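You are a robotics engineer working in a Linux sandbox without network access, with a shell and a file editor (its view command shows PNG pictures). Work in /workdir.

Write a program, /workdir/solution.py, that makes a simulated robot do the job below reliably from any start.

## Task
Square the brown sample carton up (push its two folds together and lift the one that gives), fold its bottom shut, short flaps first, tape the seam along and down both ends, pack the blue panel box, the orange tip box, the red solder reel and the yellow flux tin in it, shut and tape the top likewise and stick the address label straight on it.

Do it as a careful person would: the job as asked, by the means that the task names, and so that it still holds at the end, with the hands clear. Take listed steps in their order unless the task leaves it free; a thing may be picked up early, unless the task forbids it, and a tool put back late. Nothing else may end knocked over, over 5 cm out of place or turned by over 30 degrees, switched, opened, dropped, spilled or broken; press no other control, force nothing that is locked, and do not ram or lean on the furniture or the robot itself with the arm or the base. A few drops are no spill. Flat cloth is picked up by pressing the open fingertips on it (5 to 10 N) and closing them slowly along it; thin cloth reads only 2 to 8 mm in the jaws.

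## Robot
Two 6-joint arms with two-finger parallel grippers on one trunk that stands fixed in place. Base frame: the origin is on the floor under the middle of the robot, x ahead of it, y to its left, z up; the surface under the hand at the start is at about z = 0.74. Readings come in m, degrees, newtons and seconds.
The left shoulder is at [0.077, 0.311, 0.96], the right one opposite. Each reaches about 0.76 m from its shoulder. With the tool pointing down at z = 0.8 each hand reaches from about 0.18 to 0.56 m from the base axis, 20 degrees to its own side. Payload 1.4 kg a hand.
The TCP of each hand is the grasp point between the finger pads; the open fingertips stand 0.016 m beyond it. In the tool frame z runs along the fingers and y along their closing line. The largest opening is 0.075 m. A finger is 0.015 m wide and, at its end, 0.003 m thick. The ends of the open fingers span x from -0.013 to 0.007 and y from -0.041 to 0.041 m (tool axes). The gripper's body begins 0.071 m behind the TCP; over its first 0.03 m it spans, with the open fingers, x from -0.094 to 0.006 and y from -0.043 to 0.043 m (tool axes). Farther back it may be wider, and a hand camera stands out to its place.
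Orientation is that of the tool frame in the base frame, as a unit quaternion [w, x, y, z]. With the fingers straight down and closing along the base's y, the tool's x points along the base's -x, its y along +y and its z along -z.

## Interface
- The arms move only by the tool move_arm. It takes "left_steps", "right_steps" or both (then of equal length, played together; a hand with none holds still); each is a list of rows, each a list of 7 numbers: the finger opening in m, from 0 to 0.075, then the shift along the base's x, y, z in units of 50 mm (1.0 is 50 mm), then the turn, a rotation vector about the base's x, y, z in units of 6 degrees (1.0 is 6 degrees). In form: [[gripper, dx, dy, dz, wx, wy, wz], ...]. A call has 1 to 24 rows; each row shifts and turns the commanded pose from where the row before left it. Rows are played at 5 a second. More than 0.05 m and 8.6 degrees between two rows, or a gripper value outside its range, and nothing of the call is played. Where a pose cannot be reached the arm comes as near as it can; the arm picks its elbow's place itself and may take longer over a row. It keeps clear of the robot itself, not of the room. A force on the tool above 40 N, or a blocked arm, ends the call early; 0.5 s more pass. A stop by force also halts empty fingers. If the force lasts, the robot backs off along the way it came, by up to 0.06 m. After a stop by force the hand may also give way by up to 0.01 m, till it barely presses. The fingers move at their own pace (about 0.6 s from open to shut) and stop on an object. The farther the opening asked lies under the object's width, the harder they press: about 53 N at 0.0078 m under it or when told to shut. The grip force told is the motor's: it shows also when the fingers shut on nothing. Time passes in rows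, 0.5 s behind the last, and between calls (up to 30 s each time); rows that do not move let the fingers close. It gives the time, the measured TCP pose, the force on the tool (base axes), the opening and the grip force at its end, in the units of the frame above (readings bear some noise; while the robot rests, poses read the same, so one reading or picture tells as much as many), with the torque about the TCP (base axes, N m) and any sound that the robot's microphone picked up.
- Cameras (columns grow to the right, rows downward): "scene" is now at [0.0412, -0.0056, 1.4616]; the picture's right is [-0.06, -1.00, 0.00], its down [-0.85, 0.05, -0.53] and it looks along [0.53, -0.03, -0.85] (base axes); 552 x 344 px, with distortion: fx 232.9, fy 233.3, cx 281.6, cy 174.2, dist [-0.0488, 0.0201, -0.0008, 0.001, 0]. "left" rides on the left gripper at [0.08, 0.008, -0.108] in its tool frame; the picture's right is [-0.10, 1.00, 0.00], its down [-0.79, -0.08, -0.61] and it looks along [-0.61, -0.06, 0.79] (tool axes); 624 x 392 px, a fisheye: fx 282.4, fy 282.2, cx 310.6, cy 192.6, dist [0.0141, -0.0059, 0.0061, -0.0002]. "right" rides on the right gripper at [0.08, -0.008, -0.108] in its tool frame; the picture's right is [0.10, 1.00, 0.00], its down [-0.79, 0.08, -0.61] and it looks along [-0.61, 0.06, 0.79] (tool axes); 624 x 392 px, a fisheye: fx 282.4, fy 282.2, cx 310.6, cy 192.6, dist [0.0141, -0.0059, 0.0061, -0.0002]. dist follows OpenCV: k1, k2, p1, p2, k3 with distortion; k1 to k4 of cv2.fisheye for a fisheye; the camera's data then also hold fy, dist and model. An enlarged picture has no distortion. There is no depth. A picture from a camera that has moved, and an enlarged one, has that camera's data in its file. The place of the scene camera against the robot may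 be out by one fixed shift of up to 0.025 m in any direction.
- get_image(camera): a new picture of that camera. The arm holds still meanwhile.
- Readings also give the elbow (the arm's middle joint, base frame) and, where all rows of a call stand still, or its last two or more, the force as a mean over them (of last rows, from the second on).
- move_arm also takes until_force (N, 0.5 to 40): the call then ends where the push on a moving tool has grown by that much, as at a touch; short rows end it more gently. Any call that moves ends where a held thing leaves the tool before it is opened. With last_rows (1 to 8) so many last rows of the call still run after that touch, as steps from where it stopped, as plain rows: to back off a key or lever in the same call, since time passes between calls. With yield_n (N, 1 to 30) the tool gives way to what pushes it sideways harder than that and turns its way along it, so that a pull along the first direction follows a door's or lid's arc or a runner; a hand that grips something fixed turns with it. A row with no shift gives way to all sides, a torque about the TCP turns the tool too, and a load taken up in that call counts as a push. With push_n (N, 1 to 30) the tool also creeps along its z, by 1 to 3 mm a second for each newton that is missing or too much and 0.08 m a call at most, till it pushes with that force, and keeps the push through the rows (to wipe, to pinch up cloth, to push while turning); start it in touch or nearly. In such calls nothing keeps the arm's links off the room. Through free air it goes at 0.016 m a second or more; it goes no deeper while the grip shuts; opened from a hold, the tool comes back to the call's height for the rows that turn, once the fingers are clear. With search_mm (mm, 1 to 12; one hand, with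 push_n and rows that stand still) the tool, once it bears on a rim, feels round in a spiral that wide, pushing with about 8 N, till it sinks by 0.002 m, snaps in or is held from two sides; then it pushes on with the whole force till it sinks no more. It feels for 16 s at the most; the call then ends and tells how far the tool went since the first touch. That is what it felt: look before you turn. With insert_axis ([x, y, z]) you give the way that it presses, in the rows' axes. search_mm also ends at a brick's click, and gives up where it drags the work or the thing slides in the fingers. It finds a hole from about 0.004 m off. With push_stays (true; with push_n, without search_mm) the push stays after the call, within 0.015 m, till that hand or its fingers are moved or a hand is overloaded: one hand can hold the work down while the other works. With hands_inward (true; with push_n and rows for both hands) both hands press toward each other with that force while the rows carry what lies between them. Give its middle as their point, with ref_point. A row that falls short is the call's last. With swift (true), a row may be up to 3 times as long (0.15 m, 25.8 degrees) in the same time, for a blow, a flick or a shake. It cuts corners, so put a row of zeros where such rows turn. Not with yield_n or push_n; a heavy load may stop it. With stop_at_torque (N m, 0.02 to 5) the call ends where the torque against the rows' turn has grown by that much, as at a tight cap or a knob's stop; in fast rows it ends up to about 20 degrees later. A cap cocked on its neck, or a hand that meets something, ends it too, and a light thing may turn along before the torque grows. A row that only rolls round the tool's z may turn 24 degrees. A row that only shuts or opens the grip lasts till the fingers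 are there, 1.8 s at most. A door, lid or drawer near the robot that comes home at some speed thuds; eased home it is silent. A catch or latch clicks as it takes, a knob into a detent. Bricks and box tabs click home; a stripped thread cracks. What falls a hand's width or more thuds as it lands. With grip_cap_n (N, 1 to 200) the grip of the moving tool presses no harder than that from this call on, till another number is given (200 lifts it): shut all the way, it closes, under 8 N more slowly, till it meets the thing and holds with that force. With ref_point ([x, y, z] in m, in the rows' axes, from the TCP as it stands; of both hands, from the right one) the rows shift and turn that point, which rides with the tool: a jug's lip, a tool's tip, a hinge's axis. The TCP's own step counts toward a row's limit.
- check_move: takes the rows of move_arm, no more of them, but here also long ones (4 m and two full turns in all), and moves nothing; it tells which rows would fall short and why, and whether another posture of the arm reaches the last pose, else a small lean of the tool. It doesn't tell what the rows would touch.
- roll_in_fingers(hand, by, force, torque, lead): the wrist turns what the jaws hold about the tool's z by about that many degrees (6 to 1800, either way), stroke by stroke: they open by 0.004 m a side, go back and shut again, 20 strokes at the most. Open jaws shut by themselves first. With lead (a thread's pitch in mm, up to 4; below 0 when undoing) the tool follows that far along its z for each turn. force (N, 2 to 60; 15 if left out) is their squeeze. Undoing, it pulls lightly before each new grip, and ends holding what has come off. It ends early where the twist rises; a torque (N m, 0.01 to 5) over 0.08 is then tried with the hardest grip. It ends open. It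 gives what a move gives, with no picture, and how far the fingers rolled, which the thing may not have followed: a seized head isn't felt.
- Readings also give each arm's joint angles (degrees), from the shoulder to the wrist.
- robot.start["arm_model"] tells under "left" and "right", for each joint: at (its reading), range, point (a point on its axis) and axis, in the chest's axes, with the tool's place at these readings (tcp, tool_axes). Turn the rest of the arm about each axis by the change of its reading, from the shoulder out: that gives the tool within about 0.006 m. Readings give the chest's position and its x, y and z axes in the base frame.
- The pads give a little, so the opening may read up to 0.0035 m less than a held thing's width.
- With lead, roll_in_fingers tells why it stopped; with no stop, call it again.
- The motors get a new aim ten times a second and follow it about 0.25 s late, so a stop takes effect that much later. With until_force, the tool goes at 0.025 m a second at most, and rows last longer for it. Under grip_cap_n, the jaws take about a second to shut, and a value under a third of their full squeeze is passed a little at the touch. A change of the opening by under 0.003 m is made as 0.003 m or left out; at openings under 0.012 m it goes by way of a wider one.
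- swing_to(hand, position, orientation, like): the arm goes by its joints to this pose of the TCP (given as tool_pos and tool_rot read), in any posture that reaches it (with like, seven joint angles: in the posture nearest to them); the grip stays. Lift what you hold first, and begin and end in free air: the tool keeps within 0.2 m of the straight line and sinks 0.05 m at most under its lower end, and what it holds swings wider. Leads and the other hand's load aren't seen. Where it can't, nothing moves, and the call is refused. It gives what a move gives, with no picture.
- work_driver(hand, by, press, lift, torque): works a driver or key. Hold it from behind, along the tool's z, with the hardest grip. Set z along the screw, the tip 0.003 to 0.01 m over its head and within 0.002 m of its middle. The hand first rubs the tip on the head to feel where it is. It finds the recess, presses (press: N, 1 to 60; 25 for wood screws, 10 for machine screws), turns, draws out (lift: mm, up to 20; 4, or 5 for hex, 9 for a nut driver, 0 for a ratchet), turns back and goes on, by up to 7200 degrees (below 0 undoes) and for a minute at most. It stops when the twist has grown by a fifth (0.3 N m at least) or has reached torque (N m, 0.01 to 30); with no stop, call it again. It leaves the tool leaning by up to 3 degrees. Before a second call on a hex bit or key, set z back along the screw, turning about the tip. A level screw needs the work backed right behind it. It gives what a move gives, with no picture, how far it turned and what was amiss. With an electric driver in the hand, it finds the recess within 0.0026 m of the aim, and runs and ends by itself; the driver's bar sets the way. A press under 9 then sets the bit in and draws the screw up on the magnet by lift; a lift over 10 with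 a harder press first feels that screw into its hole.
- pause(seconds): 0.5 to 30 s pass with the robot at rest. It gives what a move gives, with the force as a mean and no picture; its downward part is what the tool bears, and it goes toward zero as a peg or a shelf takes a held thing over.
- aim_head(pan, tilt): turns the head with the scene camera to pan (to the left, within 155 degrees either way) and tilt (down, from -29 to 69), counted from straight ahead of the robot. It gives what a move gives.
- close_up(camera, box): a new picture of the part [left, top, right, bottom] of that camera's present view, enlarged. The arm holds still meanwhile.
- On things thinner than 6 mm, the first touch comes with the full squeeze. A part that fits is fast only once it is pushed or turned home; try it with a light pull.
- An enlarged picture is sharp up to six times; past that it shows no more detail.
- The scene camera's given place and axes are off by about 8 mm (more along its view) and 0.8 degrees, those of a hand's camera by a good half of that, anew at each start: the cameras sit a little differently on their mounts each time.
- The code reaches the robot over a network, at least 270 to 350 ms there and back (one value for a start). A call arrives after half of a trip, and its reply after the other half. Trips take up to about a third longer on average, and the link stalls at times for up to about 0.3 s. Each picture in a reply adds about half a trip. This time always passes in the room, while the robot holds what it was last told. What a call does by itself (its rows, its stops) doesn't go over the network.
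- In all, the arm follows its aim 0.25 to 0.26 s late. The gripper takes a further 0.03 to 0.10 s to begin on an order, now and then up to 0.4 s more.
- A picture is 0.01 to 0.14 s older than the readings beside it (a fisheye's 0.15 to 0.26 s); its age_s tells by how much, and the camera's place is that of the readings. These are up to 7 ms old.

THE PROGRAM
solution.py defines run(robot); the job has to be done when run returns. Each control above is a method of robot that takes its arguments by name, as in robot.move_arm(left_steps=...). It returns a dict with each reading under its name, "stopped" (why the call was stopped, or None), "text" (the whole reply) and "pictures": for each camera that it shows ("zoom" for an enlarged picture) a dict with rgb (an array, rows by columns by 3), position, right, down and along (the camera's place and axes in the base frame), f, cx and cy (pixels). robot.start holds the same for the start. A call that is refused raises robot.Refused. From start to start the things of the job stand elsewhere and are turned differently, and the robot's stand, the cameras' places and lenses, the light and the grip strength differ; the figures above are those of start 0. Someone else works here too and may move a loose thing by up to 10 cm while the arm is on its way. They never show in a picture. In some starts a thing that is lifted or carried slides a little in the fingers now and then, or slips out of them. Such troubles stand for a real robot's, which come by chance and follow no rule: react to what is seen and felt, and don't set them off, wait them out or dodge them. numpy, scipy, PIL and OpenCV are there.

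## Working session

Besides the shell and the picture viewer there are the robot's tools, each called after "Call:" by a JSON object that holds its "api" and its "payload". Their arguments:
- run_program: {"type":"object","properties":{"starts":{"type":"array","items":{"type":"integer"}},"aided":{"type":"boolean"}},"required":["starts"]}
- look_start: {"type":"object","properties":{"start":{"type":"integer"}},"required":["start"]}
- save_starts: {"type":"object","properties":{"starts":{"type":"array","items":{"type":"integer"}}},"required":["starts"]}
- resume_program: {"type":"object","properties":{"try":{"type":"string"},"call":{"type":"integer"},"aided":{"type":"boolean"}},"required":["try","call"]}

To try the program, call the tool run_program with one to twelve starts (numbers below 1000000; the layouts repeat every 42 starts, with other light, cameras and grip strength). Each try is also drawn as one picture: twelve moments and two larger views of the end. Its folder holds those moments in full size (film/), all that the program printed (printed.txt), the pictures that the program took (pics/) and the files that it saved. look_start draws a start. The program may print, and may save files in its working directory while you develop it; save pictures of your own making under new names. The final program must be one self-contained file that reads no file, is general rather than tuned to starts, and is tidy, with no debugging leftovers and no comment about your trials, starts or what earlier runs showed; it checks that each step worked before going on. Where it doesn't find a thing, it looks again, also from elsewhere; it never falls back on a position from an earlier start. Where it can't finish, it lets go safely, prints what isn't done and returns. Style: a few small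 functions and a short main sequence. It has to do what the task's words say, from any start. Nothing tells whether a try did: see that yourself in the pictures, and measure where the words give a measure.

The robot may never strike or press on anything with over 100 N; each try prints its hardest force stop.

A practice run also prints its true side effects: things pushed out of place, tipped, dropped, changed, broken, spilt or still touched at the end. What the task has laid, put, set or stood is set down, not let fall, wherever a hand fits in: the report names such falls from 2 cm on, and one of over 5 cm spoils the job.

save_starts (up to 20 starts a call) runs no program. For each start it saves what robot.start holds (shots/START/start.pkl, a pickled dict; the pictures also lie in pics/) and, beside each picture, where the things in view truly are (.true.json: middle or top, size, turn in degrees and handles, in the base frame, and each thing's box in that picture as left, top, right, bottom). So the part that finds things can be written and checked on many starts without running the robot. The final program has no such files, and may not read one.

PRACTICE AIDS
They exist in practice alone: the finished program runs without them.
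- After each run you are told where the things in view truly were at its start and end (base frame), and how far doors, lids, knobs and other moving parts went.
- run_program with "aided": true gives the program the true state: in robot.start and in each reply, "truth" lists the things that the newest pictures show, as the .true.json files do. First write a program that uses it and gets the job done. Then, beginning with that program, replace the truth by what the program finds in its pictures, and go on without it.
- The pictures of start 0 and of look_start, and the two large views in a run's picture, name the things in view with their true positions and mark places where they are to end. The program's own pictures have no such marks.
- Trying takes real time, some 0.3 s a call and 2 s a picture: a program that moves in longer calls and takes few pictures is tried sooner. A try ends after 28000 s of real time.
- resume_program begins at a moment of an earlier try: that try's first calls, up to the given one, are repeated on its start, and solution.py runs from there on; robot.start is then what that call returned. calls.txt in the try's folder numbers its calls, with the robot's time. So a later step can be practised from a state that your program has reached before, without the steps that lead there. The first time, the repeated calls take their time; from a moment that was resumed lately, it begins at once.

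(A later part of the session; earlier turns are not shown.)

```bash
cd /workdir && cat src/a_geom.py src/b_arms.py
```

```text
"""Squares up, tapes, packs and labels the sample carton with two arms.

Lengths are in metres and angles in degrees, in the robot's base frame.
"""
from contextlib import suppress
from itertools import product
from typing import NamedTuple

import cv2
import numpy as np
from scipy.optimize import least_squares
from scipy.stats import theilslopes


# ---------------------------------------------------------------- geometry

X, Y, Z = np.eye(3)
NONE = np.zeros(3)
SIDE = {'left': 1, 'right': -1}
OTHER = {'left': 'right', 'right': 'left'}
TABLE = .74


class Trouble(Exception):
    """A step could not be done."""


def vec(*values):
    return np.array(values, float)


def norm(v):
    return float(np.linalg.norm(v))


def unit(v):
    return v / norm(v)


def sin(angle):
    return np.sin(np.radians(angle))


def cos(angle):
    return np.cos(np.radians(angle))


def wrap(angle, period=360):
    return (angle + period / 2) % period - period / 2


def heading(angle):
    return vec(cos(angle), sin(angle), 0)


def angle_of(x, y):
    return np.degrees(np.arctan2(y, x))


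def rot(axis, angle):
    return cv2.Rodrigues(unit(axis) * np.radians(angle))[0]


def rotvec(matrix):
    return cv2.Rodrigues(np.ascontiguousarray(matrix))[0].ravel()


def from_quaternion(q):
    return cv2.Rodrigues(2 * np.arctan2(norm(q[1:]), q[0]) * unit(vec(*q[1:]) + 1e-12))[0]


def to_quaternion(matrix):
    turn = rotvec(matrix) + 1e-12
    return [float(np.cos(norm(turn) / 2)), *map(float, unit(turn) * np.sin(norm(turn) / 2))]


def frame(z, x):
    """Axes with this z, and an x as near to the given one as can be."""
    z = unit(z)
    x = unit(x - z * (x @ z))
    return np.column_stack([x, np.cross(z, x), z])


def leaning(x, tilt=0, toward=None, lean=0):
    """A tool that points down, its camera on side x; the tip is tilted away from x, and leant toward a side."""
    axes = rot(np.cross(Z, x), tilt) @ frame(-Z, x)
    return axes if toward is None else rot(np.cross(toward, Z), lean) @ axes


class Box(NamedTuple):
    middle: np.ndarray
    half: np.ndarray
    axes: np.ndarray = np.eye(3)

    def corners(self):
        signs = np.array([[i, j, k] for i in (-1, 1) for j in (-1, 1) for k in (-1, 1)])
        return self.middle + (signs * self.half) @ self.axes.T

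    def gap(self, balls):
        """Distance from the box of each ball (x, y, z, radius); below 0 where they overlap."""
        out = np.abs((balls[..., :3] - self.middle) @ self.axes) - self.half
        return np.linalg.norm(np.maximum(out, 0), axis=-1) + np.minimum(out.max(-1), 0) - balls[..., 3]


def beads(a, b, radius, count):
    return np.c_[np.linspace(a, b, count), np.broadcast_to(radius, count)]


def placed(balls, origin, axes):
    centres = np.einsum('...ij,nj->...ni', axes, balls[:, :3]) + origin[..., None, :]
    return np.concatenate([centres, np.broadcast_to(balls[:, 3:], (*centres.shape[:-1], 1))], -1)


# ---------------------------------------------------------------- the arms' build

LOW = vec(-148, -88, 16, -88, 2, -118)
HIGH = vec(173, 118, 175, 88, 178, 118)
STIFFNESS = vec(80, 80, 80, 10, 10, 10)         # N m per radian
FRICTION = vec(1, 1, 1, .15, .15, .15)          # N m
TIP = vec(0, 0, .016)                           # the fingertips, in the tool's frame
TRUNK = [Box(vec(0, 0, .8), vec(.155, .43, .105)), Box(vec(0, 0, 1.25), vec(.05, .05, .35))]


class Aim(NamedTuple):
    """Where a point that rides with the tool is to be, the force that it is to press with, and the drag to expect."""
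    point: np.ndarray
    axes: np.ndarray
    grip: float = 0.
    at: np.ndarray = TIP
    push: np.ndarray = NONE
    drag: np.ndarray = NONE

    @property
    def tcp(self):
        return self.point - self.axes @ self.at

    def moved(self, shift):
        return self._replace(point=self.point + shift)

    def pressing(self, push, drag=NONE):
        return self._replace(push=push, drag=drag)

    def opened(self, grip):
        return self._replace(grip=grip)


class Hold(NamedTuple):
    """The TCP and the tool's axes in the frame of a gripped thing."""
    tcp: np.ndarray
    axes: np.ndarray

    def aim(self, point, axes, at, grip=0.):
        """Puts the thing's own point `at` on the point, with the thing turned to these axes."""
        return Aim(point, axes @ self.axes, grip, (at - self.tcp) @ self.axes)

    def load(self, balls):
        return placed(balls, -self.tcp @ self.axes, self.axes.T)


def touching(point, axes, toward):
    """Shut fingertips with that corner on the point which is foremost in this direction."""
    return Aim(point, axes, 0., TIP + vec(.007, .003, 0) * np.clip(3 * toward @ axes, -1, 1))


def outward(hand, point):
    """The level direction from the hand's shoulder to the point."""
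    return unit((point - vec(.06, .3 * SIDE[hand], 0)) * vec(1, 1, 0))


def spin(axis, angles):
    """Rotations about the axis with this index, for an array of angles."""
    i, j = (axis + 1) % 3, (axis + 2) % 3
    out = np.zeros((*np.shape(angles), 3, 3))
    out[..., axis, axis] = 1
    out[..., i, i] = out[..., j, j] = cos(angles)
    out[..., j, i] = sin(angles)
    out[..., i, j] = -out[..., j, i]
    return out


def forward(hand, q):
    """TCP, tool axes, and the points that outline the links, at joint angles q."""
    s = SIDE[hand]
    axes = spin(2, -s * q[..., 0])
    shoulder = vec(.06, .3 * s, .96) + .02 * axes[..., 0]
    axes = axes @ spin(1, q[..., 1])
    elbow = shoulder + .264 * axes[..., 2]
    fore = axes @ spin(1, q[..., 2] - 90)
    pitch = elbow + fore @ vec(.245, 0, .06)
    axes = fore @ spin(1, q[..., 3])
    wrist = pitch + .074 * axes[..., 0]
    outline = shoulder, elbow, elbow + .05 * fore[..., 2], pitch, wrist, wrist + .04 * axes[..., 2]
    axes = axes @ spin(2, s * (q[..., 4] - 90)) @ spin(0, -s * q[..., 5])
    return wrist + axes @ vec(.1663, 0, -.044), axes @ np.array([Z, Y, -X]), outline


def inverse(hand, tcp, axes):
    """Joint angles for poses, whether in their range or not; the arm is stretched where it is too far."""
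    s = SIDE[hand]
    wrist = tcp - axes @ vec(.044, 0, .1663) - vec(.06, .3 * s, .96)
    yaw = angle_of(wrist[..., 0], wrist[..., 1])
    axes = spin(2, -yaw) @ axes
    side = np.degrees(np.arcsin(np.clip(axes[..., 1, 2], -1, 1)))
    pitch = wrap(angle_of(axes[..., 0, 2], -axes[..., 2, 2]) - 90) + 90
    rest = spin(2, -side) @ spin(1, -pitch) @ axes
    roll = angle_of(rest[..., 1, 1], rest[..., 2, 1])
    out, up = np.hypot(wrist[..., 0], wrist[..., 1]) - .02 - .074 * cos(pitch), wrist[..., 2] + .074 * sin(pitch)
    reach = np.hypot(out, up)
    bend = np.arccos(np.clip((.264 ** 2 + reach ** 2 - .245 ** 2 - .06 ** 2) / (.528 * reach), -1, 1))
    upper = angle_of(up, out) - np.degrees(bend)
    lower = angle_of(out - .264 * sin(upper), .264 * cos(upper) - up) + angle_of(.245, .06)
    return np.stack([-s * yaw, upper, wrap(lower - upper) + 90, wrap(pitch - lower), 90 + s * side, -s * roll], -1)


def joints(hand, aim):
    return inverse(hand, aim.tcp, aim.axes)


def jacobian(hand, q, at):
    tcp, axes, _ = forward(hand, q + np.vstack([np.zeros(6), .01 * np.eye(6)]))
    points = tcp + axes @ at
    turns = (axes[1:] @ axes[0].T)[:, (2, 0, 1), (1, 2, 0)]
    return np.c_[points[1:] - points[0], turns].T / np.radians(.01)


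def hand_balls(width):
    """The gripper and its camera as balls, in the tool's frame."""
    parts = [beads((-.044, 0, -.11), (-.044, 0, -.166), .04, 3), beads((0, 0, -.135), (.07, 0, -.128), .01, 4),
             vec(.091, 0, -.122, .02)]
    thick = np.linspace(.003, .013, 7)
    for s in (1, -1):
        y = s * width / 2
        parts += [beads((.004, y + s * .002, .013), (-.005, y + s * .013, -.06), thick, 7),
                  beads((-.005, y + s * .002, .013), (-.08, y + s * .013, -.06), thick, 7),
                  beads((-.012, s * .025, -.088), (-.076, s * .025, -.088), .02, 4)]
    return np.vstack(parts)


def arm_balls(hand, q, tool_balls):
    """An arm with the balls that ride on its tool, at joint angles q."""
    tcp, axes, (shoulder, elbow, crook, pitch, wrist, motor) = forward(hand, q)
    centres = np.concatenate([np.linspace(shoulder, elbow, 6, axis=-2)[..., 2:, :],
                              np.linspace(crook, pitch, 7, axis=-2), np.stack([wrist, motor], -2)], -2)
    links = np.concatenate([centres, np.full((*centres.shape[:-1], 1), .046)], -1)
    return np.concatenate([links, placed(tool_balls, tcp, axes)], -2)


def comfort(hand, aims, obstacles, load=None):
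    """For each aim, 1 where the arm has ample room there and in its joints, and about 0 where it has none."""
    tcps = np.array([aim.tcp for aim in aims])
    q = inverse(hand, tcps, np.array([aim.axes for aim in aims]))
    short = np.linalg.norm(forward(hand, q)[0] - tcps, axis=1)
    tool = hand_balls(aims[0].grip)
    need = np.minimum(.2 * (TIP[2] - tool[:, 2]), .022)
    if load is not None:
        tool, need = np.vstack([tool, load]), np.r_[need, np.full(len(load), .012)]
    balls = arm_balls(hand, q, tool)
    need = np.r_[np.full(balls.shape[1] - len(need), .03), need]
    room = np.min([(box.gap(balls) + .004) / (need + .004) for box in obstacles + TRUNK], (0, 2))
    return np.minimum(np.minimum(room, 1), np.minimum(q - LOW, HIGH - q).min(-1) / 14) - short / .03


def easiest(hand, way, obstacles, *ranges, load=None):
    """The style for which way(hand, *style), a list of aims, is most comfortable, and its score.

    A style has one value from each range, whose first values are preferred.
    """
    styles = list(product(*ranges))
    aims = [aim for style in styles for aim in way(hand, *style)]
    scores = comfort(hand, aims, obstacles, load).reshape(len(styles), -1).min(1)
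    scores -= .03 * np.sum(list(product(*(range(len(values)) for values in ranges))), 1)
    return styles[scores.argmax()], scores.max()


def either(way, obstacles, *ranges, hands=SIDE, load=None):
    """The easiest way of any one hand as stages ({hand: aim}), and its score."""
    best = {hand: easiest(hand, way, obstacles, *ranges, load=load) for hand in hands}
    hand = max(best, key=lambda hand: best[hand][1])
    return [{hand: aim} for aim in way(hand, *best[hand][0])], best[hand][1]


def together(way, obstacles, *ranges):
    """The easiest ways of both hands as stages ({hand: aim}), the worse score, and their styles."""
    styles, scores = zip(*(easiest(hand, way, obstacles, *ranges) for hand in SIDE))
    ways = [way(hand, *style) for hand, style in zip(SIDE, styles)]
    return [dict(zip(SIDE, aims)) for aims in zip(*ways)], min(scores), dict(zip(SIDE, styles))


# ---------------------------------------------------------------- moving the arms

MOST_LEAD = vec(7, 7, 7, 25, 25, 12)
MOST_LAG = .105                                         # farther behind its command, an arm counts as blocked


class Arms:
    """Moves the soft arms: by checked ways through free air, and with feedback where they touch."""

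    def __init__(self, robot):
        self.robot = robot
        self.reading = robot.start
        self.sent = {hand: (*self.pose(hand), min(.075, self.width(hand))) for hand in SIDE}
        self.lead = {hand: np.zeros(6) for hand in SIDE}       # how far the joints' commands run ahead
        self.aim = {}
        self.load = {}                                         # balls of what a hand holds
        self.unsure = set()                                    # hands whose commanded pose a stop has changed
        self.sounds = ''
        self.random = np.random.default_rng(0)

    def call(self, name, **arguments):
        reply = getattr(self.robot, name)(**arguments)
        if 't' in reply:
            self.reading = reply
            self.sounds += ''.join(line for line in reply['text'].split('\n') if line.startswith('heard'))
        return reply

    def pose(self, hand):
        return vec(*self.reading[hand + '_tool_pos']), from_quaternion(self.reading[hand + '_tool_rot'])

    def point(self, hand, at=TIP):
        tcp, axes = self.pose(hand)
        return tcp + axes @ at

    def width(self, hand):
        return self.reading[hand + '_gripper_width']

    def play(self, paths, step, **options):
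        """Runs each hand through its list of (tcp, axes, opening); False if that was cut short."""
        rows, poses = {hand: [] for hand in paths}, {hand: [] for hand in paths}
        last = {hand: self.sent[hand] for hand in paths}
        for stage in zip(*paths.values()):
            stage = dict(zip(paths, stage))
            moves = {hand: (to[0] - last[hand][0], rotvec(to[1] @ last[hand][1].T)) for hand, to in stage.items()}
            count = max(max(norm(shift), norm(turn) * .3) for shift, turn in moves.values()) // step + 1
            for hand, (shift, turn) in moves.items():
                tcp, axes, grip = last[hand]
                for part in np.arange(1, count + 1) / count:
                    opening = float(np.clip(grip + part * (stage[hand][2] - grip), 0, .075))
                    rows[hand].append([opening, *map(float, np.r_[shift / .05, np.degrees(turn) / 6] / count)])
                    poses[hand].append((tcp + part * shift, cv2.Rodrigues(part * turn)[0] @ axes, opening))
            last = stage
        for first in range(0, len(rows[hand]), 24):
            reply = self.call('move_arm', **{h + '_steps': rows[h][first:first + 24] for h in paths}, **options)
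            stopped = reply['stopped'] or 'out of reach' in reply['text']
            for hand in paths:
                end = poses[hand][:first + 24][-1]
                self.sent[hand] = (*self.pose(hand), end[2]) if stopped else end
            if stopped:
                self.unsure |= set(paths)
                return False
        return True

    def command(self, hand, aim):
        """The pose to ask for so that the hand comes to its aim and presses there."""
        q = joints(hand, aim)
        jac = jacobian(hand, q, aim.at)[:3]
        strain = jac.T @ (aim.push + aim.drag) / STIFFNESS
        strain = np.degrees(strain) / max(1, norm(jac @ strain) / MOST_LAG)
        return (*forward(hand, np.clip(q + self.lead[hand] + strain, LOW + .5, HIGH - .5))[:2], aim.grip)

    def glide(self, *stages, step=.015, **options):
        """Straight from one stage ({hand: aim}) to the next, without feedback."""
        self.aim.update(stages[-1])
        return self.play({hand: [self.command(hand, stage[hand]) for stage in stages] for hand in stages[0]},
                         step, **options)

    def correct(self, hand, aim, limit):
        """Adds to the lead what the hand lags behind its aim, except along its push. Returns that lag."""
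        tcp, axes = self.pose(hand)
        lag = shift = aim.point - tcp - axes @ aim.at
        jac = jacobian(hand, joints(hand, aim), aim.at)
        if aim.push.any():
            along = unit(aim.push)
            spring = along @ np.linalg.inv(jac[:3] / STIFFNESS @ jac[:3].T)
            shift = lag - along * (spring @ lag) / (spring @ along)
            lag = lag - along * (lag @ along)
        lead = self.lead[hand] + .8 * np.degrees(np.linalg.solve(jac, np.r_[shift, rotvec(aim.axes @ axes.T)]))
        force = np.linalg.lstsq(jac[:3].T / FRICTION[:, None], STIFFNESS * np.radians(lead) / FRICTION, rcond=None)[0]
        self.lead[hand] = lead / max(1, norm(force) / limit, *np.abs(lead) / MOST_LEAD)
        return norm(lag)

    def follow(self, *stages, within=.004, limit=14, tries=3, step=.012, most=1.):
        """From stage to stage with feedback, straining by `limit` newtons at most.

        False as soon as a hand is stopped, or stays farther than `most` from its aim.
        """
        for stage in stages:
            for _ in range(tries):
                if not self.glide(stage, step=step):
                    return False
                lag = max(self.correct(hand, aim, limit) for hand, aim in stage.items())
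                if lag < within:
                    break
            if lag > most:
                return False
        return True

    def feel(self, hand, aim, step=.005):
        """Presses at the aim, and returns the shift along the push from there to where the hand comes to rest."""
        if not self.follow({hand: aim}, within=.003, limit=9, tries=1, step=step):
            raise Trouble('the %s arm was stopped' % hand)
        return unit(aim.push) * ((self.point(hand, aim.at) - aim.point) @ unit(aim.push))

    def shove(self, hand, aim, shift):
        """Pushes on from the aim, harder while nothing gives, till the hand has made this shift."""
        aim, along = aim.moved(self.feel(hand, aim)), unit(shift)
        push, gone = aim.push, 0.
        while gone < norm(shift) - .004 and norm(push) < 19:
            if not self.glide({hand: aim.moved((gone + .008) * along).pressing(push)}):
                break
            before, gone = gone, (self.point(hand, aim.at) - aim.point) @ along
            push = push + 1.5 * unit(push) * (gone - before < .004)

    def grip(self, hand, width, **options):
        self.aim[hand] = self.aim[hand].opened(width)
        self.play({hand: [(*self.sent[hand][:2], width)]}, 1, **options)

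    def let_go(self, hand, width, back=.06):
        """Eases off where the hand is, opens it, and draws it back along its fingers."""
        tcp, axes = self.pose(hand)
        self.lead[hand] = np.zeros(6)
        self.glide({hand: Aim(tcp, axes, self.aim[hand].grip, NONE)})
        self.grip(hand, width)
        self.glide({hand: self.aim[hand].moved(-back * axes[:, 2])})

    def withdraw(self, *hands, back=.09):
        """Eases off and draws the hands back along their fingers, all at once."""
        here = {hand: Aim(*self.pose(hand), self.aim[hand].grip, NONE) for hand in hands}
        self.lead.update({hand: np.zeros(6) for hand in hands})
        self.glide(here, {hand: aim.moved(-back * aim.axes[:, 2]) for hand, aim in here.items()})

    def stroke(self, *stages, step=.008):
        """Glides through the stages, and draws back if that is cut short."""
        done = self.glide(*stages, step=step)
        if not done:
            self.withdraw(*stages[0])
        return done

    def wait(self, seconds):
        self.call('pause', seconds=seconds)

    def tool_balls(self, hand, width):
        return np.vstack([hand_balls(width), *([self.load[hand]] if hand in self.load else [])])

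    def apart(self, hand, q, width):
        """The gap to the other arm, at each of the joint angles q."""
        other = OTHER[hand]
        balls = arm_balls(hand, q, self.tool_balls(hand, width))[..., None, :]
        still = arm_balls(other, inverse(other, *self.pose(other)), self.tool_balls(other, self.width(other)))
        return (np.linalg.norm(balls[..., :3] - still[:, :3], axis=-1) - balls[..., 3] - still[:, 3]).min((-1, -2))

    def clearance(self, hand, q, width, obstacles):
        """The least gap to the obstacles, the trunk and the other arm, at each of the joint angles q."""
        balls = arm_balls(hand, q, self.tool_balls(hand, width))
        return np.min([self.apart(hand, q, width), *(box.gap(balls).min(-1) for box in obstacles + TRUNK)], 0)

    def plan(self, hand, aim, obstacles):
        """A short way in joint angles that keeps off everything, or None."""
        start, goal = inverse(hand, *self.pose(hand)), joints(hand, aim)
        width = max(aim.grip, self.width(hand))
        ends = self.clearance(hand, np.array([start, goal]), width, obstacles) - .004

        def route(vias):
            nodes = [start, *vias, goal]
            return np.vstack([np.linspace(a, b, int(np.abs((b - a) * vec(1, 1, 1, .6, .6, .4)).max() / 2.5) + 2)[1:]
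                              for a, b in zip(nodes, nodes[1:])])

        def free(way, margin):
            run = np.linalg.norm(np.diff(forward(hand, way)[0], axis=0, prepend=self.pose(hand)[0][None]), axis=1).cumsum()
            need = np.minimum(margin, np.minimum(ends[0] + run / 6, ends[1] + (run[-1] - run) / 6))
            return all((self.clearance(hand, way[part], width, obstacles) > need[part]).all()
                       for part in (slice(2, None, 5), slice(None)))

        if free(route([]), .035):
            return route([])
        for margin, spread in ((.035, 12), (.03, 25), (.015, 15), (.015, 40)):
            tries = [np.clip(start + np.outer(np.sort(self.random.random(count)), goal - start)
                             + self.random.normal(0, spread, (count, 6)) - vec(0, spread / 2, 0, 0, 0, 0),
                             LOW + 5, HIGH - 5) for count in (1, 2) * 100]
            for way in sorted(map(route, tries), key=len):
                if free(way, margin):
                    return way
        return None

    def travel(self, hand, aim, obstacles):
        """Takes one hand through free air to its aim."""
        for _ in range(3):
            way = self.plan(hand, aim, obstacles)
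            if way is None:
                raise Trouble('no free way for the %s arm' % hand)
            self.lead[hand], self.aim[hand] = np.zeros(6), aim
            tcps, axes, _ = forward(hand, np.clip(way[::-2][::-1], LOW + .5, HIGH - .5))
            if self.play({hand: [(*pose, aim.grip) for pose in zip(tcps, axes)]}, .04):
                return self.settle(hand)
        raise Trouble('the %s arm was stopped on its way' % hand)

    def settle(self, hand):
        """After a stop, tells the robot afresh which pose is commanded."""
        if hand in self.unsure:
            tcp, axes, _ = self.sent[hand]
            try:
                self.call('swing_to', hand=hand, position=list(map(float, tcp)), orientation=to_quaternion(axes),
                          like=self.reading[hand + '_joint angles'])
                self.unsure.discard(hand)
            except self.robot.Refused:
                pass
```

```bash
cd /workdir && cat src/d_things.py src/k_pack.py && awk 'length>120 {print FILENAME":"FNR": "length}' src/*.py
```

```text
# ---------------------------------------------------------------- the things

LENGTH, WIDTH, HEIGHT, FLAP = .227, .157, .1, .075      # the carton's outside
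BOTTOM_UP, UPRIGHT = .171, .1                           # the height of its upper creases
CARTON, GUN, FEEDER = 'carton', 'tape gun', 'label feeder'


class Spot(NamedTuple):
    """Where a thing stands on the table, how it is turned, and how far the carton's creases are bent."""
    x: float
    y: float
    yaw: float
    bend: float = 0.

    @property
    def axes(self):
        return spin(2, self.yaw)

    def at(self, x=0., y=0., z=0.):
        return vec(self.x, self.y, TABLE) + self.axes @ vec(x, y, z)

    def shifted(self, x=0., y=0., turn=0.):
        return Spot(*self.at(x, y)[:2], self.yaw + turn, self.bend)

    def toward(self, other, part):
        return Spot(*(vec(*self) + part * (vec(*other) - self)))

    def apart(self, other):
        """How far a point a hand's width from the middle is from its place in the other spot."""
        return norm(self.at() - other.at()) + .1 * abs(np.radians(self.yaw - other.yaw))

    def box(self, x, y, z):
        """The box over these three ranges of the thing's own axes."""
        low, high = np.transpose([x, y, z])
        return Box(self.at(*(low + high) / 2), (high - low) / 2, self.axes)

    def block(self, length, width, height):
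        return self.box((-length / 2, length / 2), (-width / 2, width / 2), (0, height))

    def drum(self, radius, heights, x=0., y=0.):
        rim = spin(2, np.arange(0, 360, 20))[..., 0] * radius
        return np.vstack([self.at(x, y, z) + rim for z in heights])


class Item(NamedTuple):
    colour: str
    size: tuple
    period: int             # the turn after which it looks the same; 0 if it is round
    bends = ()              # bends to try, from the least to the most, if it has creases

    def boxes(self, spot):
        return [spot.block(*self.size)]

    def looks(self, spot):
        solid = spot.block(*self.size).corners() if self.period else spot.drum(self.size[0] / 2, (0, self.size[2]))
        return [(self.colour, [solid])]


class Reel(Item):
    """Its winding mirrors what is around it, so only the upper flange has colours to go by."""

    def looks(self, spot):
        radius, top = self.size[0] / 2, self.size[2]
        return [('white', [spot.drum(.018, [top])]), (self.colour, [spot.drum(radius, [top])]), ('', [spot.drum(radius, (0, top))])]


class Gun(NamedTuple):
    """x runs from the handle to the roller. It lies on its side, unless a fall has left it rolled about x."""
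    roll: int = 0
    colour, size, period, bends = 'red', (.3, .125, .055), 360, ()

    def pose(self, spot):
        """Where the gun's own origin and axes are."""
        pitch, height = {90: (-6.7, .046), -90: (-20.6, .049)}.get(self.roll, (0, .029))
        axes = spot.axes @ spin(1, pitch) @ spin(0, self.roll)
        return spot.at(z=height) - .029 * axes[:, 2], axes

    def boxes(self, spot):
        origin, axes = self.pose(spot)
        return [Box(origin + axes @ np.mean(ranges, 1), np.ptp(ranges, 1) / 2, axes) for ranges in (
            ((-.154, -.02), (-.03, -.004), (0, .045)), ((-.018, .092), (-.035, .05), (0, .058)),
            ((-.005, .08), (-.048, .063), (0, .058)), ((.08, .154), (-.063, -.02), (0, .055)))]

    def looks(self, spot):
        origin, axes = self.pose(spot)
        own, front = Spot(0, 0, 0), axes[:, 2] @ (1.46 * Z - origin) > 0
        band = np.array([own.at(x, y, z) for x, y in ((.13, -.0555), (.086, .032)) for z in (.005, .053)])
        plate = np.array([own.at(x, y) for x, y in ((-.035, -.035), (-.035, .024), (.064, .028), (.141, -.042))])
        parts = [
            ('white grey', [plate] * (not front)),
            ('red', [own.box((-.1535, -.03), (-.028, -.006), (.014, .044)).corners(), own.drum(.034, (.055 * front,), .037, .0075)]),
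            ('dark', [own.drum(.0125, (.054 * front,), .141, -.05)]),
            ('tape orange', [own.drum(.055, (.005, .053), .037, .0075), own.drum(.0125, (.005, .053), .141, -.05), band])]
        return [(colours, [origin + (solid - own.at()) @ axes.T for solid in solids]) for colours, solids in parts]


class Feeder(NamedTuple):
    """The label hangs over its edge toward -y."""
    loaded: bool = True
    colour, size, period, bends = 'dark', (.12, .118, .075), 360, ()

    def boxes(self, spot):
        return [spot.block(*self.size), spot.box((-.031, .031), (-.083, 0), (.07, .076))]

    def looks(self, spot):
        return [('white', [spot.box((-.031, .031), (-.083, .017), (.074, .075)).corners()])] * self.loaded + [
            ('dark', [spot.box((-.059, .059), (-.05, .059), (0, .075)).corners()])]


class Flat:
    """The carton as it comes; the fold that gives is toward +x, and the bottom flaps are toward -y."""
    colour, size, period, bends = 'card', (.372, .246, .008), 180, ()

    def boxes(self, spot):
        return [spot.block(*self.size)]

    def looks(self, spot):
        return [('card', [spot.block(*self.size).corners()])]


class Tube:
    """The opened carton on its side; bend is the angle of its short walls to the table."""
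    colour, size, period, bends = 'card', (.33, .246, .157), 180, (2, 45, 90, 120)

    def boxes(self, spot):
        shift, height = .152 * cos(spot.bend), .152 * sin(spot.bend) + .005
        return [spot.box((part * shift - .114 + min(0, shift / 3), part * shift + .114 + max(0, shift / 3)),
                         (-.123, .123), (part * height, (part + 1 / 3) * height)) for part in (0, 1 / 3, 2 / 3)]

    def looks(self, spot):
        floor = spot.block(LENGTH, .246, .004 + .004 * cos(spot.bend)).corners()
        return [('card', [np.vstack([floor, floor + spot.axes @ vec(cos(spot.bend), 0, sin(spot.bend)) * .153])])]


class Sleeve:
    """The opened carton on its end, with no flap folded; bend is the angle between its walls."""
    colour, size, period, bends, rim = 'card', (.3, .2, .246), 180, (25, 60, 90, 125), BOTTOM_UP

    def boxes(self, spot):
        short, long = spot.shifted(turn=spot.bend), spot
        return [Box(spot.at(z=.123) + s * apart * across.axes[:, 0], vec(half, .002, .123), wall.axes)
                for wall, half, across, apart in ((short, WIDTH / 2, long, .112), (long, LENGTH / 2, short, .0765))
                for s in (1, -1)]

    def looks(self, spot):
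        return [(self.colour, [box.corners() for box in self.boxes(spot)])]


class Standing(NamedTuple):
    """The squared carton, x along its seam; bend is how far the pair of flaps being worked on is folded in."""
    rim: float              # the height of the upper creases
    pair: str
    colour, size, period, bends = 'card tape', (.3, .2, .24), 180, (-60, 0, 50, 95)

    def boxes(self, spot):
        short, long = (spot.bend, 0) if self.pair == 'short' else (90, spot.bend)
        flaps = []
        for turn, half, across, angle in ((0, .112, .072, short), (180, .112, .072, short),
                                          (90, .0765, .11, long), (270, .0765, .11, long)):
            axes = spin(2, spot.yaw + turn) @ spin(1, -angle)
            flaps.append(Box(spot.shifted(turn=turn).at(half, 0, self.rim) + axes[:, 2] * FLAP / 2,
                             vec(.002, across, FLAP / 2), axes))
        return [spot.block(LENGTH, WIDTH, self.rim), *flaps]

    def looks(self, spot):
        return [(self.colour, [box.corners() for box in self.boxes(spot)])]


def leaning_board(spot, *half):
    """A slab that leans back from the spot, toward its +x, as the instruction board does."""
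    axes = spot.axes @ spin(1, 22)
    return Box(spot.at() + axes @ vec(half[0], 0, half[2]), vec(*half), axes)


def board_looks(place):
    spot = Spot(*place)
    return [('white grey card tape', [leaning_board(spot, 0, .21, .045).corners()]),
            ('table', [spot.box((-.05, .1), (-.28, .28), (0, 0)).corners()])]


ITEMS = {'blue panel box': Item('blue sheen', (.08, .046, .038), 180),
         'orange tip box': Item('orange tape', (.1, .032, .024), 180),
         'red solder reel': Reel('red pink', (.052, .052, .032), 0),
         'yellow flux tin': Item('yellow', (.048, .048, .03), 0)}


# ---------------------------------------------------------------- packing

GRASP = TIP - vec(.003, 0, .012)                        # where the middle of a held item is
# How far past the carton's middle each item goes, and the tool's tilt there. The tall box keeps clear of the flaps' arcs.
SLOTS = {'blue panel box': (.014, 6), 'red solder reel': (.068, 24), 'yellow flux tin': (.068, 24),
         'orange tip box': (.04, 15)}


def packing_list(bench):
    """Each item with its hand and its row in the carton: 1 is the far one, -1 the near one."""
    from_left = sorted(SLOTS, key=lambda name: -bench.spots[name].y)
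    return [(name, hand, row) for hand, names in zip(SIDE, (from_left[:2], from_left[2:]))
            for name, row in zip(sorted(names, key=list(SLOTS).index), (1, -1))]


def grasping(hand, name, spot, obstacles):
    """The easiest stages from above the item to around it, and their score."""
    def way(hand, turn, more, lean):
        x = heading(spot.yaw + turn) if kind.period else spin(2, turn) @ -out
        aim = Aim(spot.at(z=.02 + lean / 4000), leaning(x, SLOTS[name][1] + more, out, lean), min(.075, kind.size[1] + .03), GRASP)
        return [aim.moved(.06 * (Z - aim.axes[:, 2])), aim.moved(.022 * (Z - aim.axes[:, 2])), aim]

    kind, out = ITEMS[name], outward(hand, spot.at())
    return either(way, obstacles, (0, 180) if kind.period else (0, 25, -25, 50, -50, 80, -80),
                  (0, 10, -10, 20, -20), (0, 8, 400 * kind.size[2]), hands=[hand])


def bring_within_reach(bench, hand, name):
    """Drags the item till the hand can take it."""
    def ease(spot):
        return np.clip(grasping(hand, name, spot, bench.obstacles(name))[1], -.3, .8)

    def worth(shift):
        end = spot._replace(x=spot.x + shift[0], y=spot.y + shift[1])
        room = bench.room(spot.at(z=.01) + np.outer((.4, .7, 1), shift), name) - kind.size[0] / 2
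        return ease(end) - shift @ outward(hand, spot.at()) - 2 * norm(shift) - 9 * (room < .005 or not bench.holds(end))

    kind = ITEMS[name]
    for _ in range(3):
        spot = bench.spots[name]
        if ease(spot) > .4:
            return
        shift = max((length * heading(way) for length in (.04, .07, .11) for way in range(0, 360, 30)), key=worth)
        drag(bench, name, kind.size[2] * Z - .012 * unit(shift) @ spot.axes, shift, 4)      # pressed ahead, it tips


def carried(aim, start, end):
    """The aim, moved along with a thing that goes from one spot to another."""
    turn = end.axes @ start.axes.T
    return aim._replace(point=end.at() + turn @ (aim.point - start.at()), axes=turn @ aim.axes)


def holds_item(bench, hand):
    return bench.arms.width(hand) > .015


def pick(bench, hand, name):
    """Lifts the item. Returns where it lay, and the hand's aims on the way down to it."""
    arms = bench.arms
    for _ in range(5):
        bench.park()
        bench.find(name)
        bring_within_reach(bench, hand, name)
        spot = bench.spots[name]
        above, near, at = (stage[hand] for stage in grasping(hand, name, spot, bench.obstacles(name))[0])
        bench.go({hand: above})
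        arms.follow({hand: near}, within=.003)
        seen = bench.match(name, bench.from_hand(hand), [spot])
        if seen and seen.apart(spot) < .045:
            across = unit(at.axes[:, 1] * vec(1, 1, 0))
            between = Spot(*(spot.at() + across * (across @ (seen.at() - spot.at())))[:2], seen.yaw)
            arms.follow(*({hand: carried(aim, spot, between)} for aim in (near, at)), within=.003, limit=6, tries=2)
            arms.grip(hand, 0, grip_cap_n=25)
            arms.wait(1)
            if holds_item(bench, hand):
                arms.load[hand] = np.r_[GRASP, ITEMS[name].size[0] / 2][None]
                arms.glide({hand: at.moved(.08 * Z).opened(0)})
                del bench.spots[name]
                return spot, [above, near, at]
        arms.let_go(hand, .075)
    raise Trouble('the %s cannot be gripped' % name)


def set_down(bench, hand, aims):
    """Lowers the held item through the aims till it rests, and comes back the same way. False if it was lost."""
    arms = bench.arms
    *way, last = ({hand: aim.opened(0)} for aim in aims)
    bench.go(way[0])
    held = holds_item(bench, hand) and arms.follow(*way, tries=2, limit=7)
    if held:
        arms.glide({hand: last[hand].pressing(-3 * Z)}, step=.005)
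    held = held and holds_item(bench, hand)
    width = min(.075, arms.width(hand) + .012)
    arms.let_go(hand, width, .03)
    arms.grip(hand, width, grip_cap_n=200)
    del arms.load[hand]
    arms.glide(*({hand: stage[hand].opened(width)} for stage in way[1::-1]))
    return held


def clear_behind(bench):
    """Moves aside the items that the carton would hide or shield at its work spot."""
    def ease(spot):
        sight = beads(spot.at(), bench.whole.origin, ITEMS[name].size[1] / 2, 40)
        seen = .5 + min(box.gap(sight).min() for box in carton) / .1
        return min(seen, grasping(hand, name, spot, bench.obstacles(name, CARTON) + carton)[1], .8)

    def worth(goal):
        reach = comfort(hand, [carried(aim, start, goal) for aim in aims], bench.obstacles()).min()
        return min(ease(goal), reach) + 3 * min(bench.room(goal.at(z=.01)[None]), .1) - .5 * norm(goal.at() - start.at())

    for name, hand, _ in packing_list(bench):
        carton = OPEN_TOP.boxes(work_spot(bench, -90)._replace(bend=-45))
        if abs(bench.spots[name].y) < .2 and ease(bench.spots[name]) < .4:
            start, aims = pick(bench, hand, name)
            goals = [Spot(x, y, start.yaw + angle_of(*outward(hand, vec(x, y, 0))[:2]) - angle_of(*outward(hand, start.at())[:2]))
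                     for x in np.arange(.3, .7, .04) for y in SIDE[hand] * np.arange(.14, .52, .04)]
            goal = max(filter(bench.holds, goals), key=worth)
            set_down(bench, hand, [carried(aim, start, goal) for aim in aims])
            bench.spots[name] = goal
            bench.park()
            bench.find(name)


def placing(bench, hand, name, row, spot):
    """The stages from above the carton to its floor."""
    def way(hand, more_tilt, more_lean):
        def aim(height, early, across):
            axes = leaning(side.axes[:, 0], tilt + early * more_tilt, away, 9 * row * across + early * more_lean)
            return Aim(side.at(-past, 0, height) + .028 * row * across * away, axes, 0., GRASP)
        return [aim(.225, 1, 0), aim(.13, .6, 0), aim(.08, .15, .7), aim(.045, 0, 1), aim(.026, 0, 1)]

    side, (past, tilt) = facing(spot, hand), SLOTS[name]
    away = -SIDE[hand] * side.axes[:, 1]
    return way(hand, *easiest(hand, way, bench.obstacles(CARTON), (0, 12, 24), (10, 18, 26))[0])


def lies_in_carton(bench, hand, name):
    """Whether the camera of the hand above the carton sees the item's colour in it."""
    view = bench.from_hand(hand)
    return view.share([bench.spots[CARTON].block(LENGTH, WIDTH, .04).corners()], ITEMS[name].colour.split()[0]) > .01


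def pack(bench):
    splay(bench)
    for name, hand, row in packing_list(bench):
        for _ in range(3):
            spot, _ = pick(bench, hand, name)
            above, *aims = placing(bench, hand, name, row, bench.spots[CARTON])
            bench.go({hand: above})
            done = set_down(bench, hand, placing(bench, hand, name, row, bench.find(CARTON)))
            if lies_in_carton(bench, hand, name) or done:
                break
            bench.spots[name] = spot
        else:
            raise Trouble('the %s is not in the carton' % name)
    bench.park()
    bench.find(CARTON)
src/b_arms.py:182: 123
src/c_see.py:92: 122
src/c_see.py:96: 123
src/c_see.py:99: 121
src/c_see.py:102: 122
src/c_see.py:149: 125
src/c_see.py:154: 123
src/d_things.py:66: 132
src/d_things.py:93: 133
src/d_things.py:95: 122
src/e_bench.py:89: 127
src/e_bench.py:105: 122
src/e_bench.py:106: 122
src/e_bench.py:133: 121
src/e_bench.py:170: 127
src/f_square.py:53: 128
src/f_square.py:68: 124
src/f_square.py:83: 121
src/f_square.py:109: 124
src/g_carry.py:50: 134
src/g_carry.py:59: 121
src/g_carry.py:120: 122
src/g_carry.py:149: 131
src/g_carry.py:172: 127
src/h_flaps.py:11: 124
src/h_flaps.py:75: 133
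src/h_flaps.py:108: 122
src/h_flaps.py:109: 131
src/i_gun.py:38: 129
src/i_gun.py:139: 128
src/i_gun.py:169: 129
src/j_tape.py:14: 128
src/j_tape.py:107: 129
src/j_tape.py:121: 125
src/k_pack.py:6: 122
src/k_pack.py:22: 131
src/k_pack.py:38: 121
src/k_pack.py:112: 121
src/k_pack.py:118: 130
src/l_label.py:27: 125
src/l_label.py:29: 121
src/l_label.py:32: 126
src/l_label.py:100: 122
src/l_label.py:106: 127
src/l_label.py:145: 125
```

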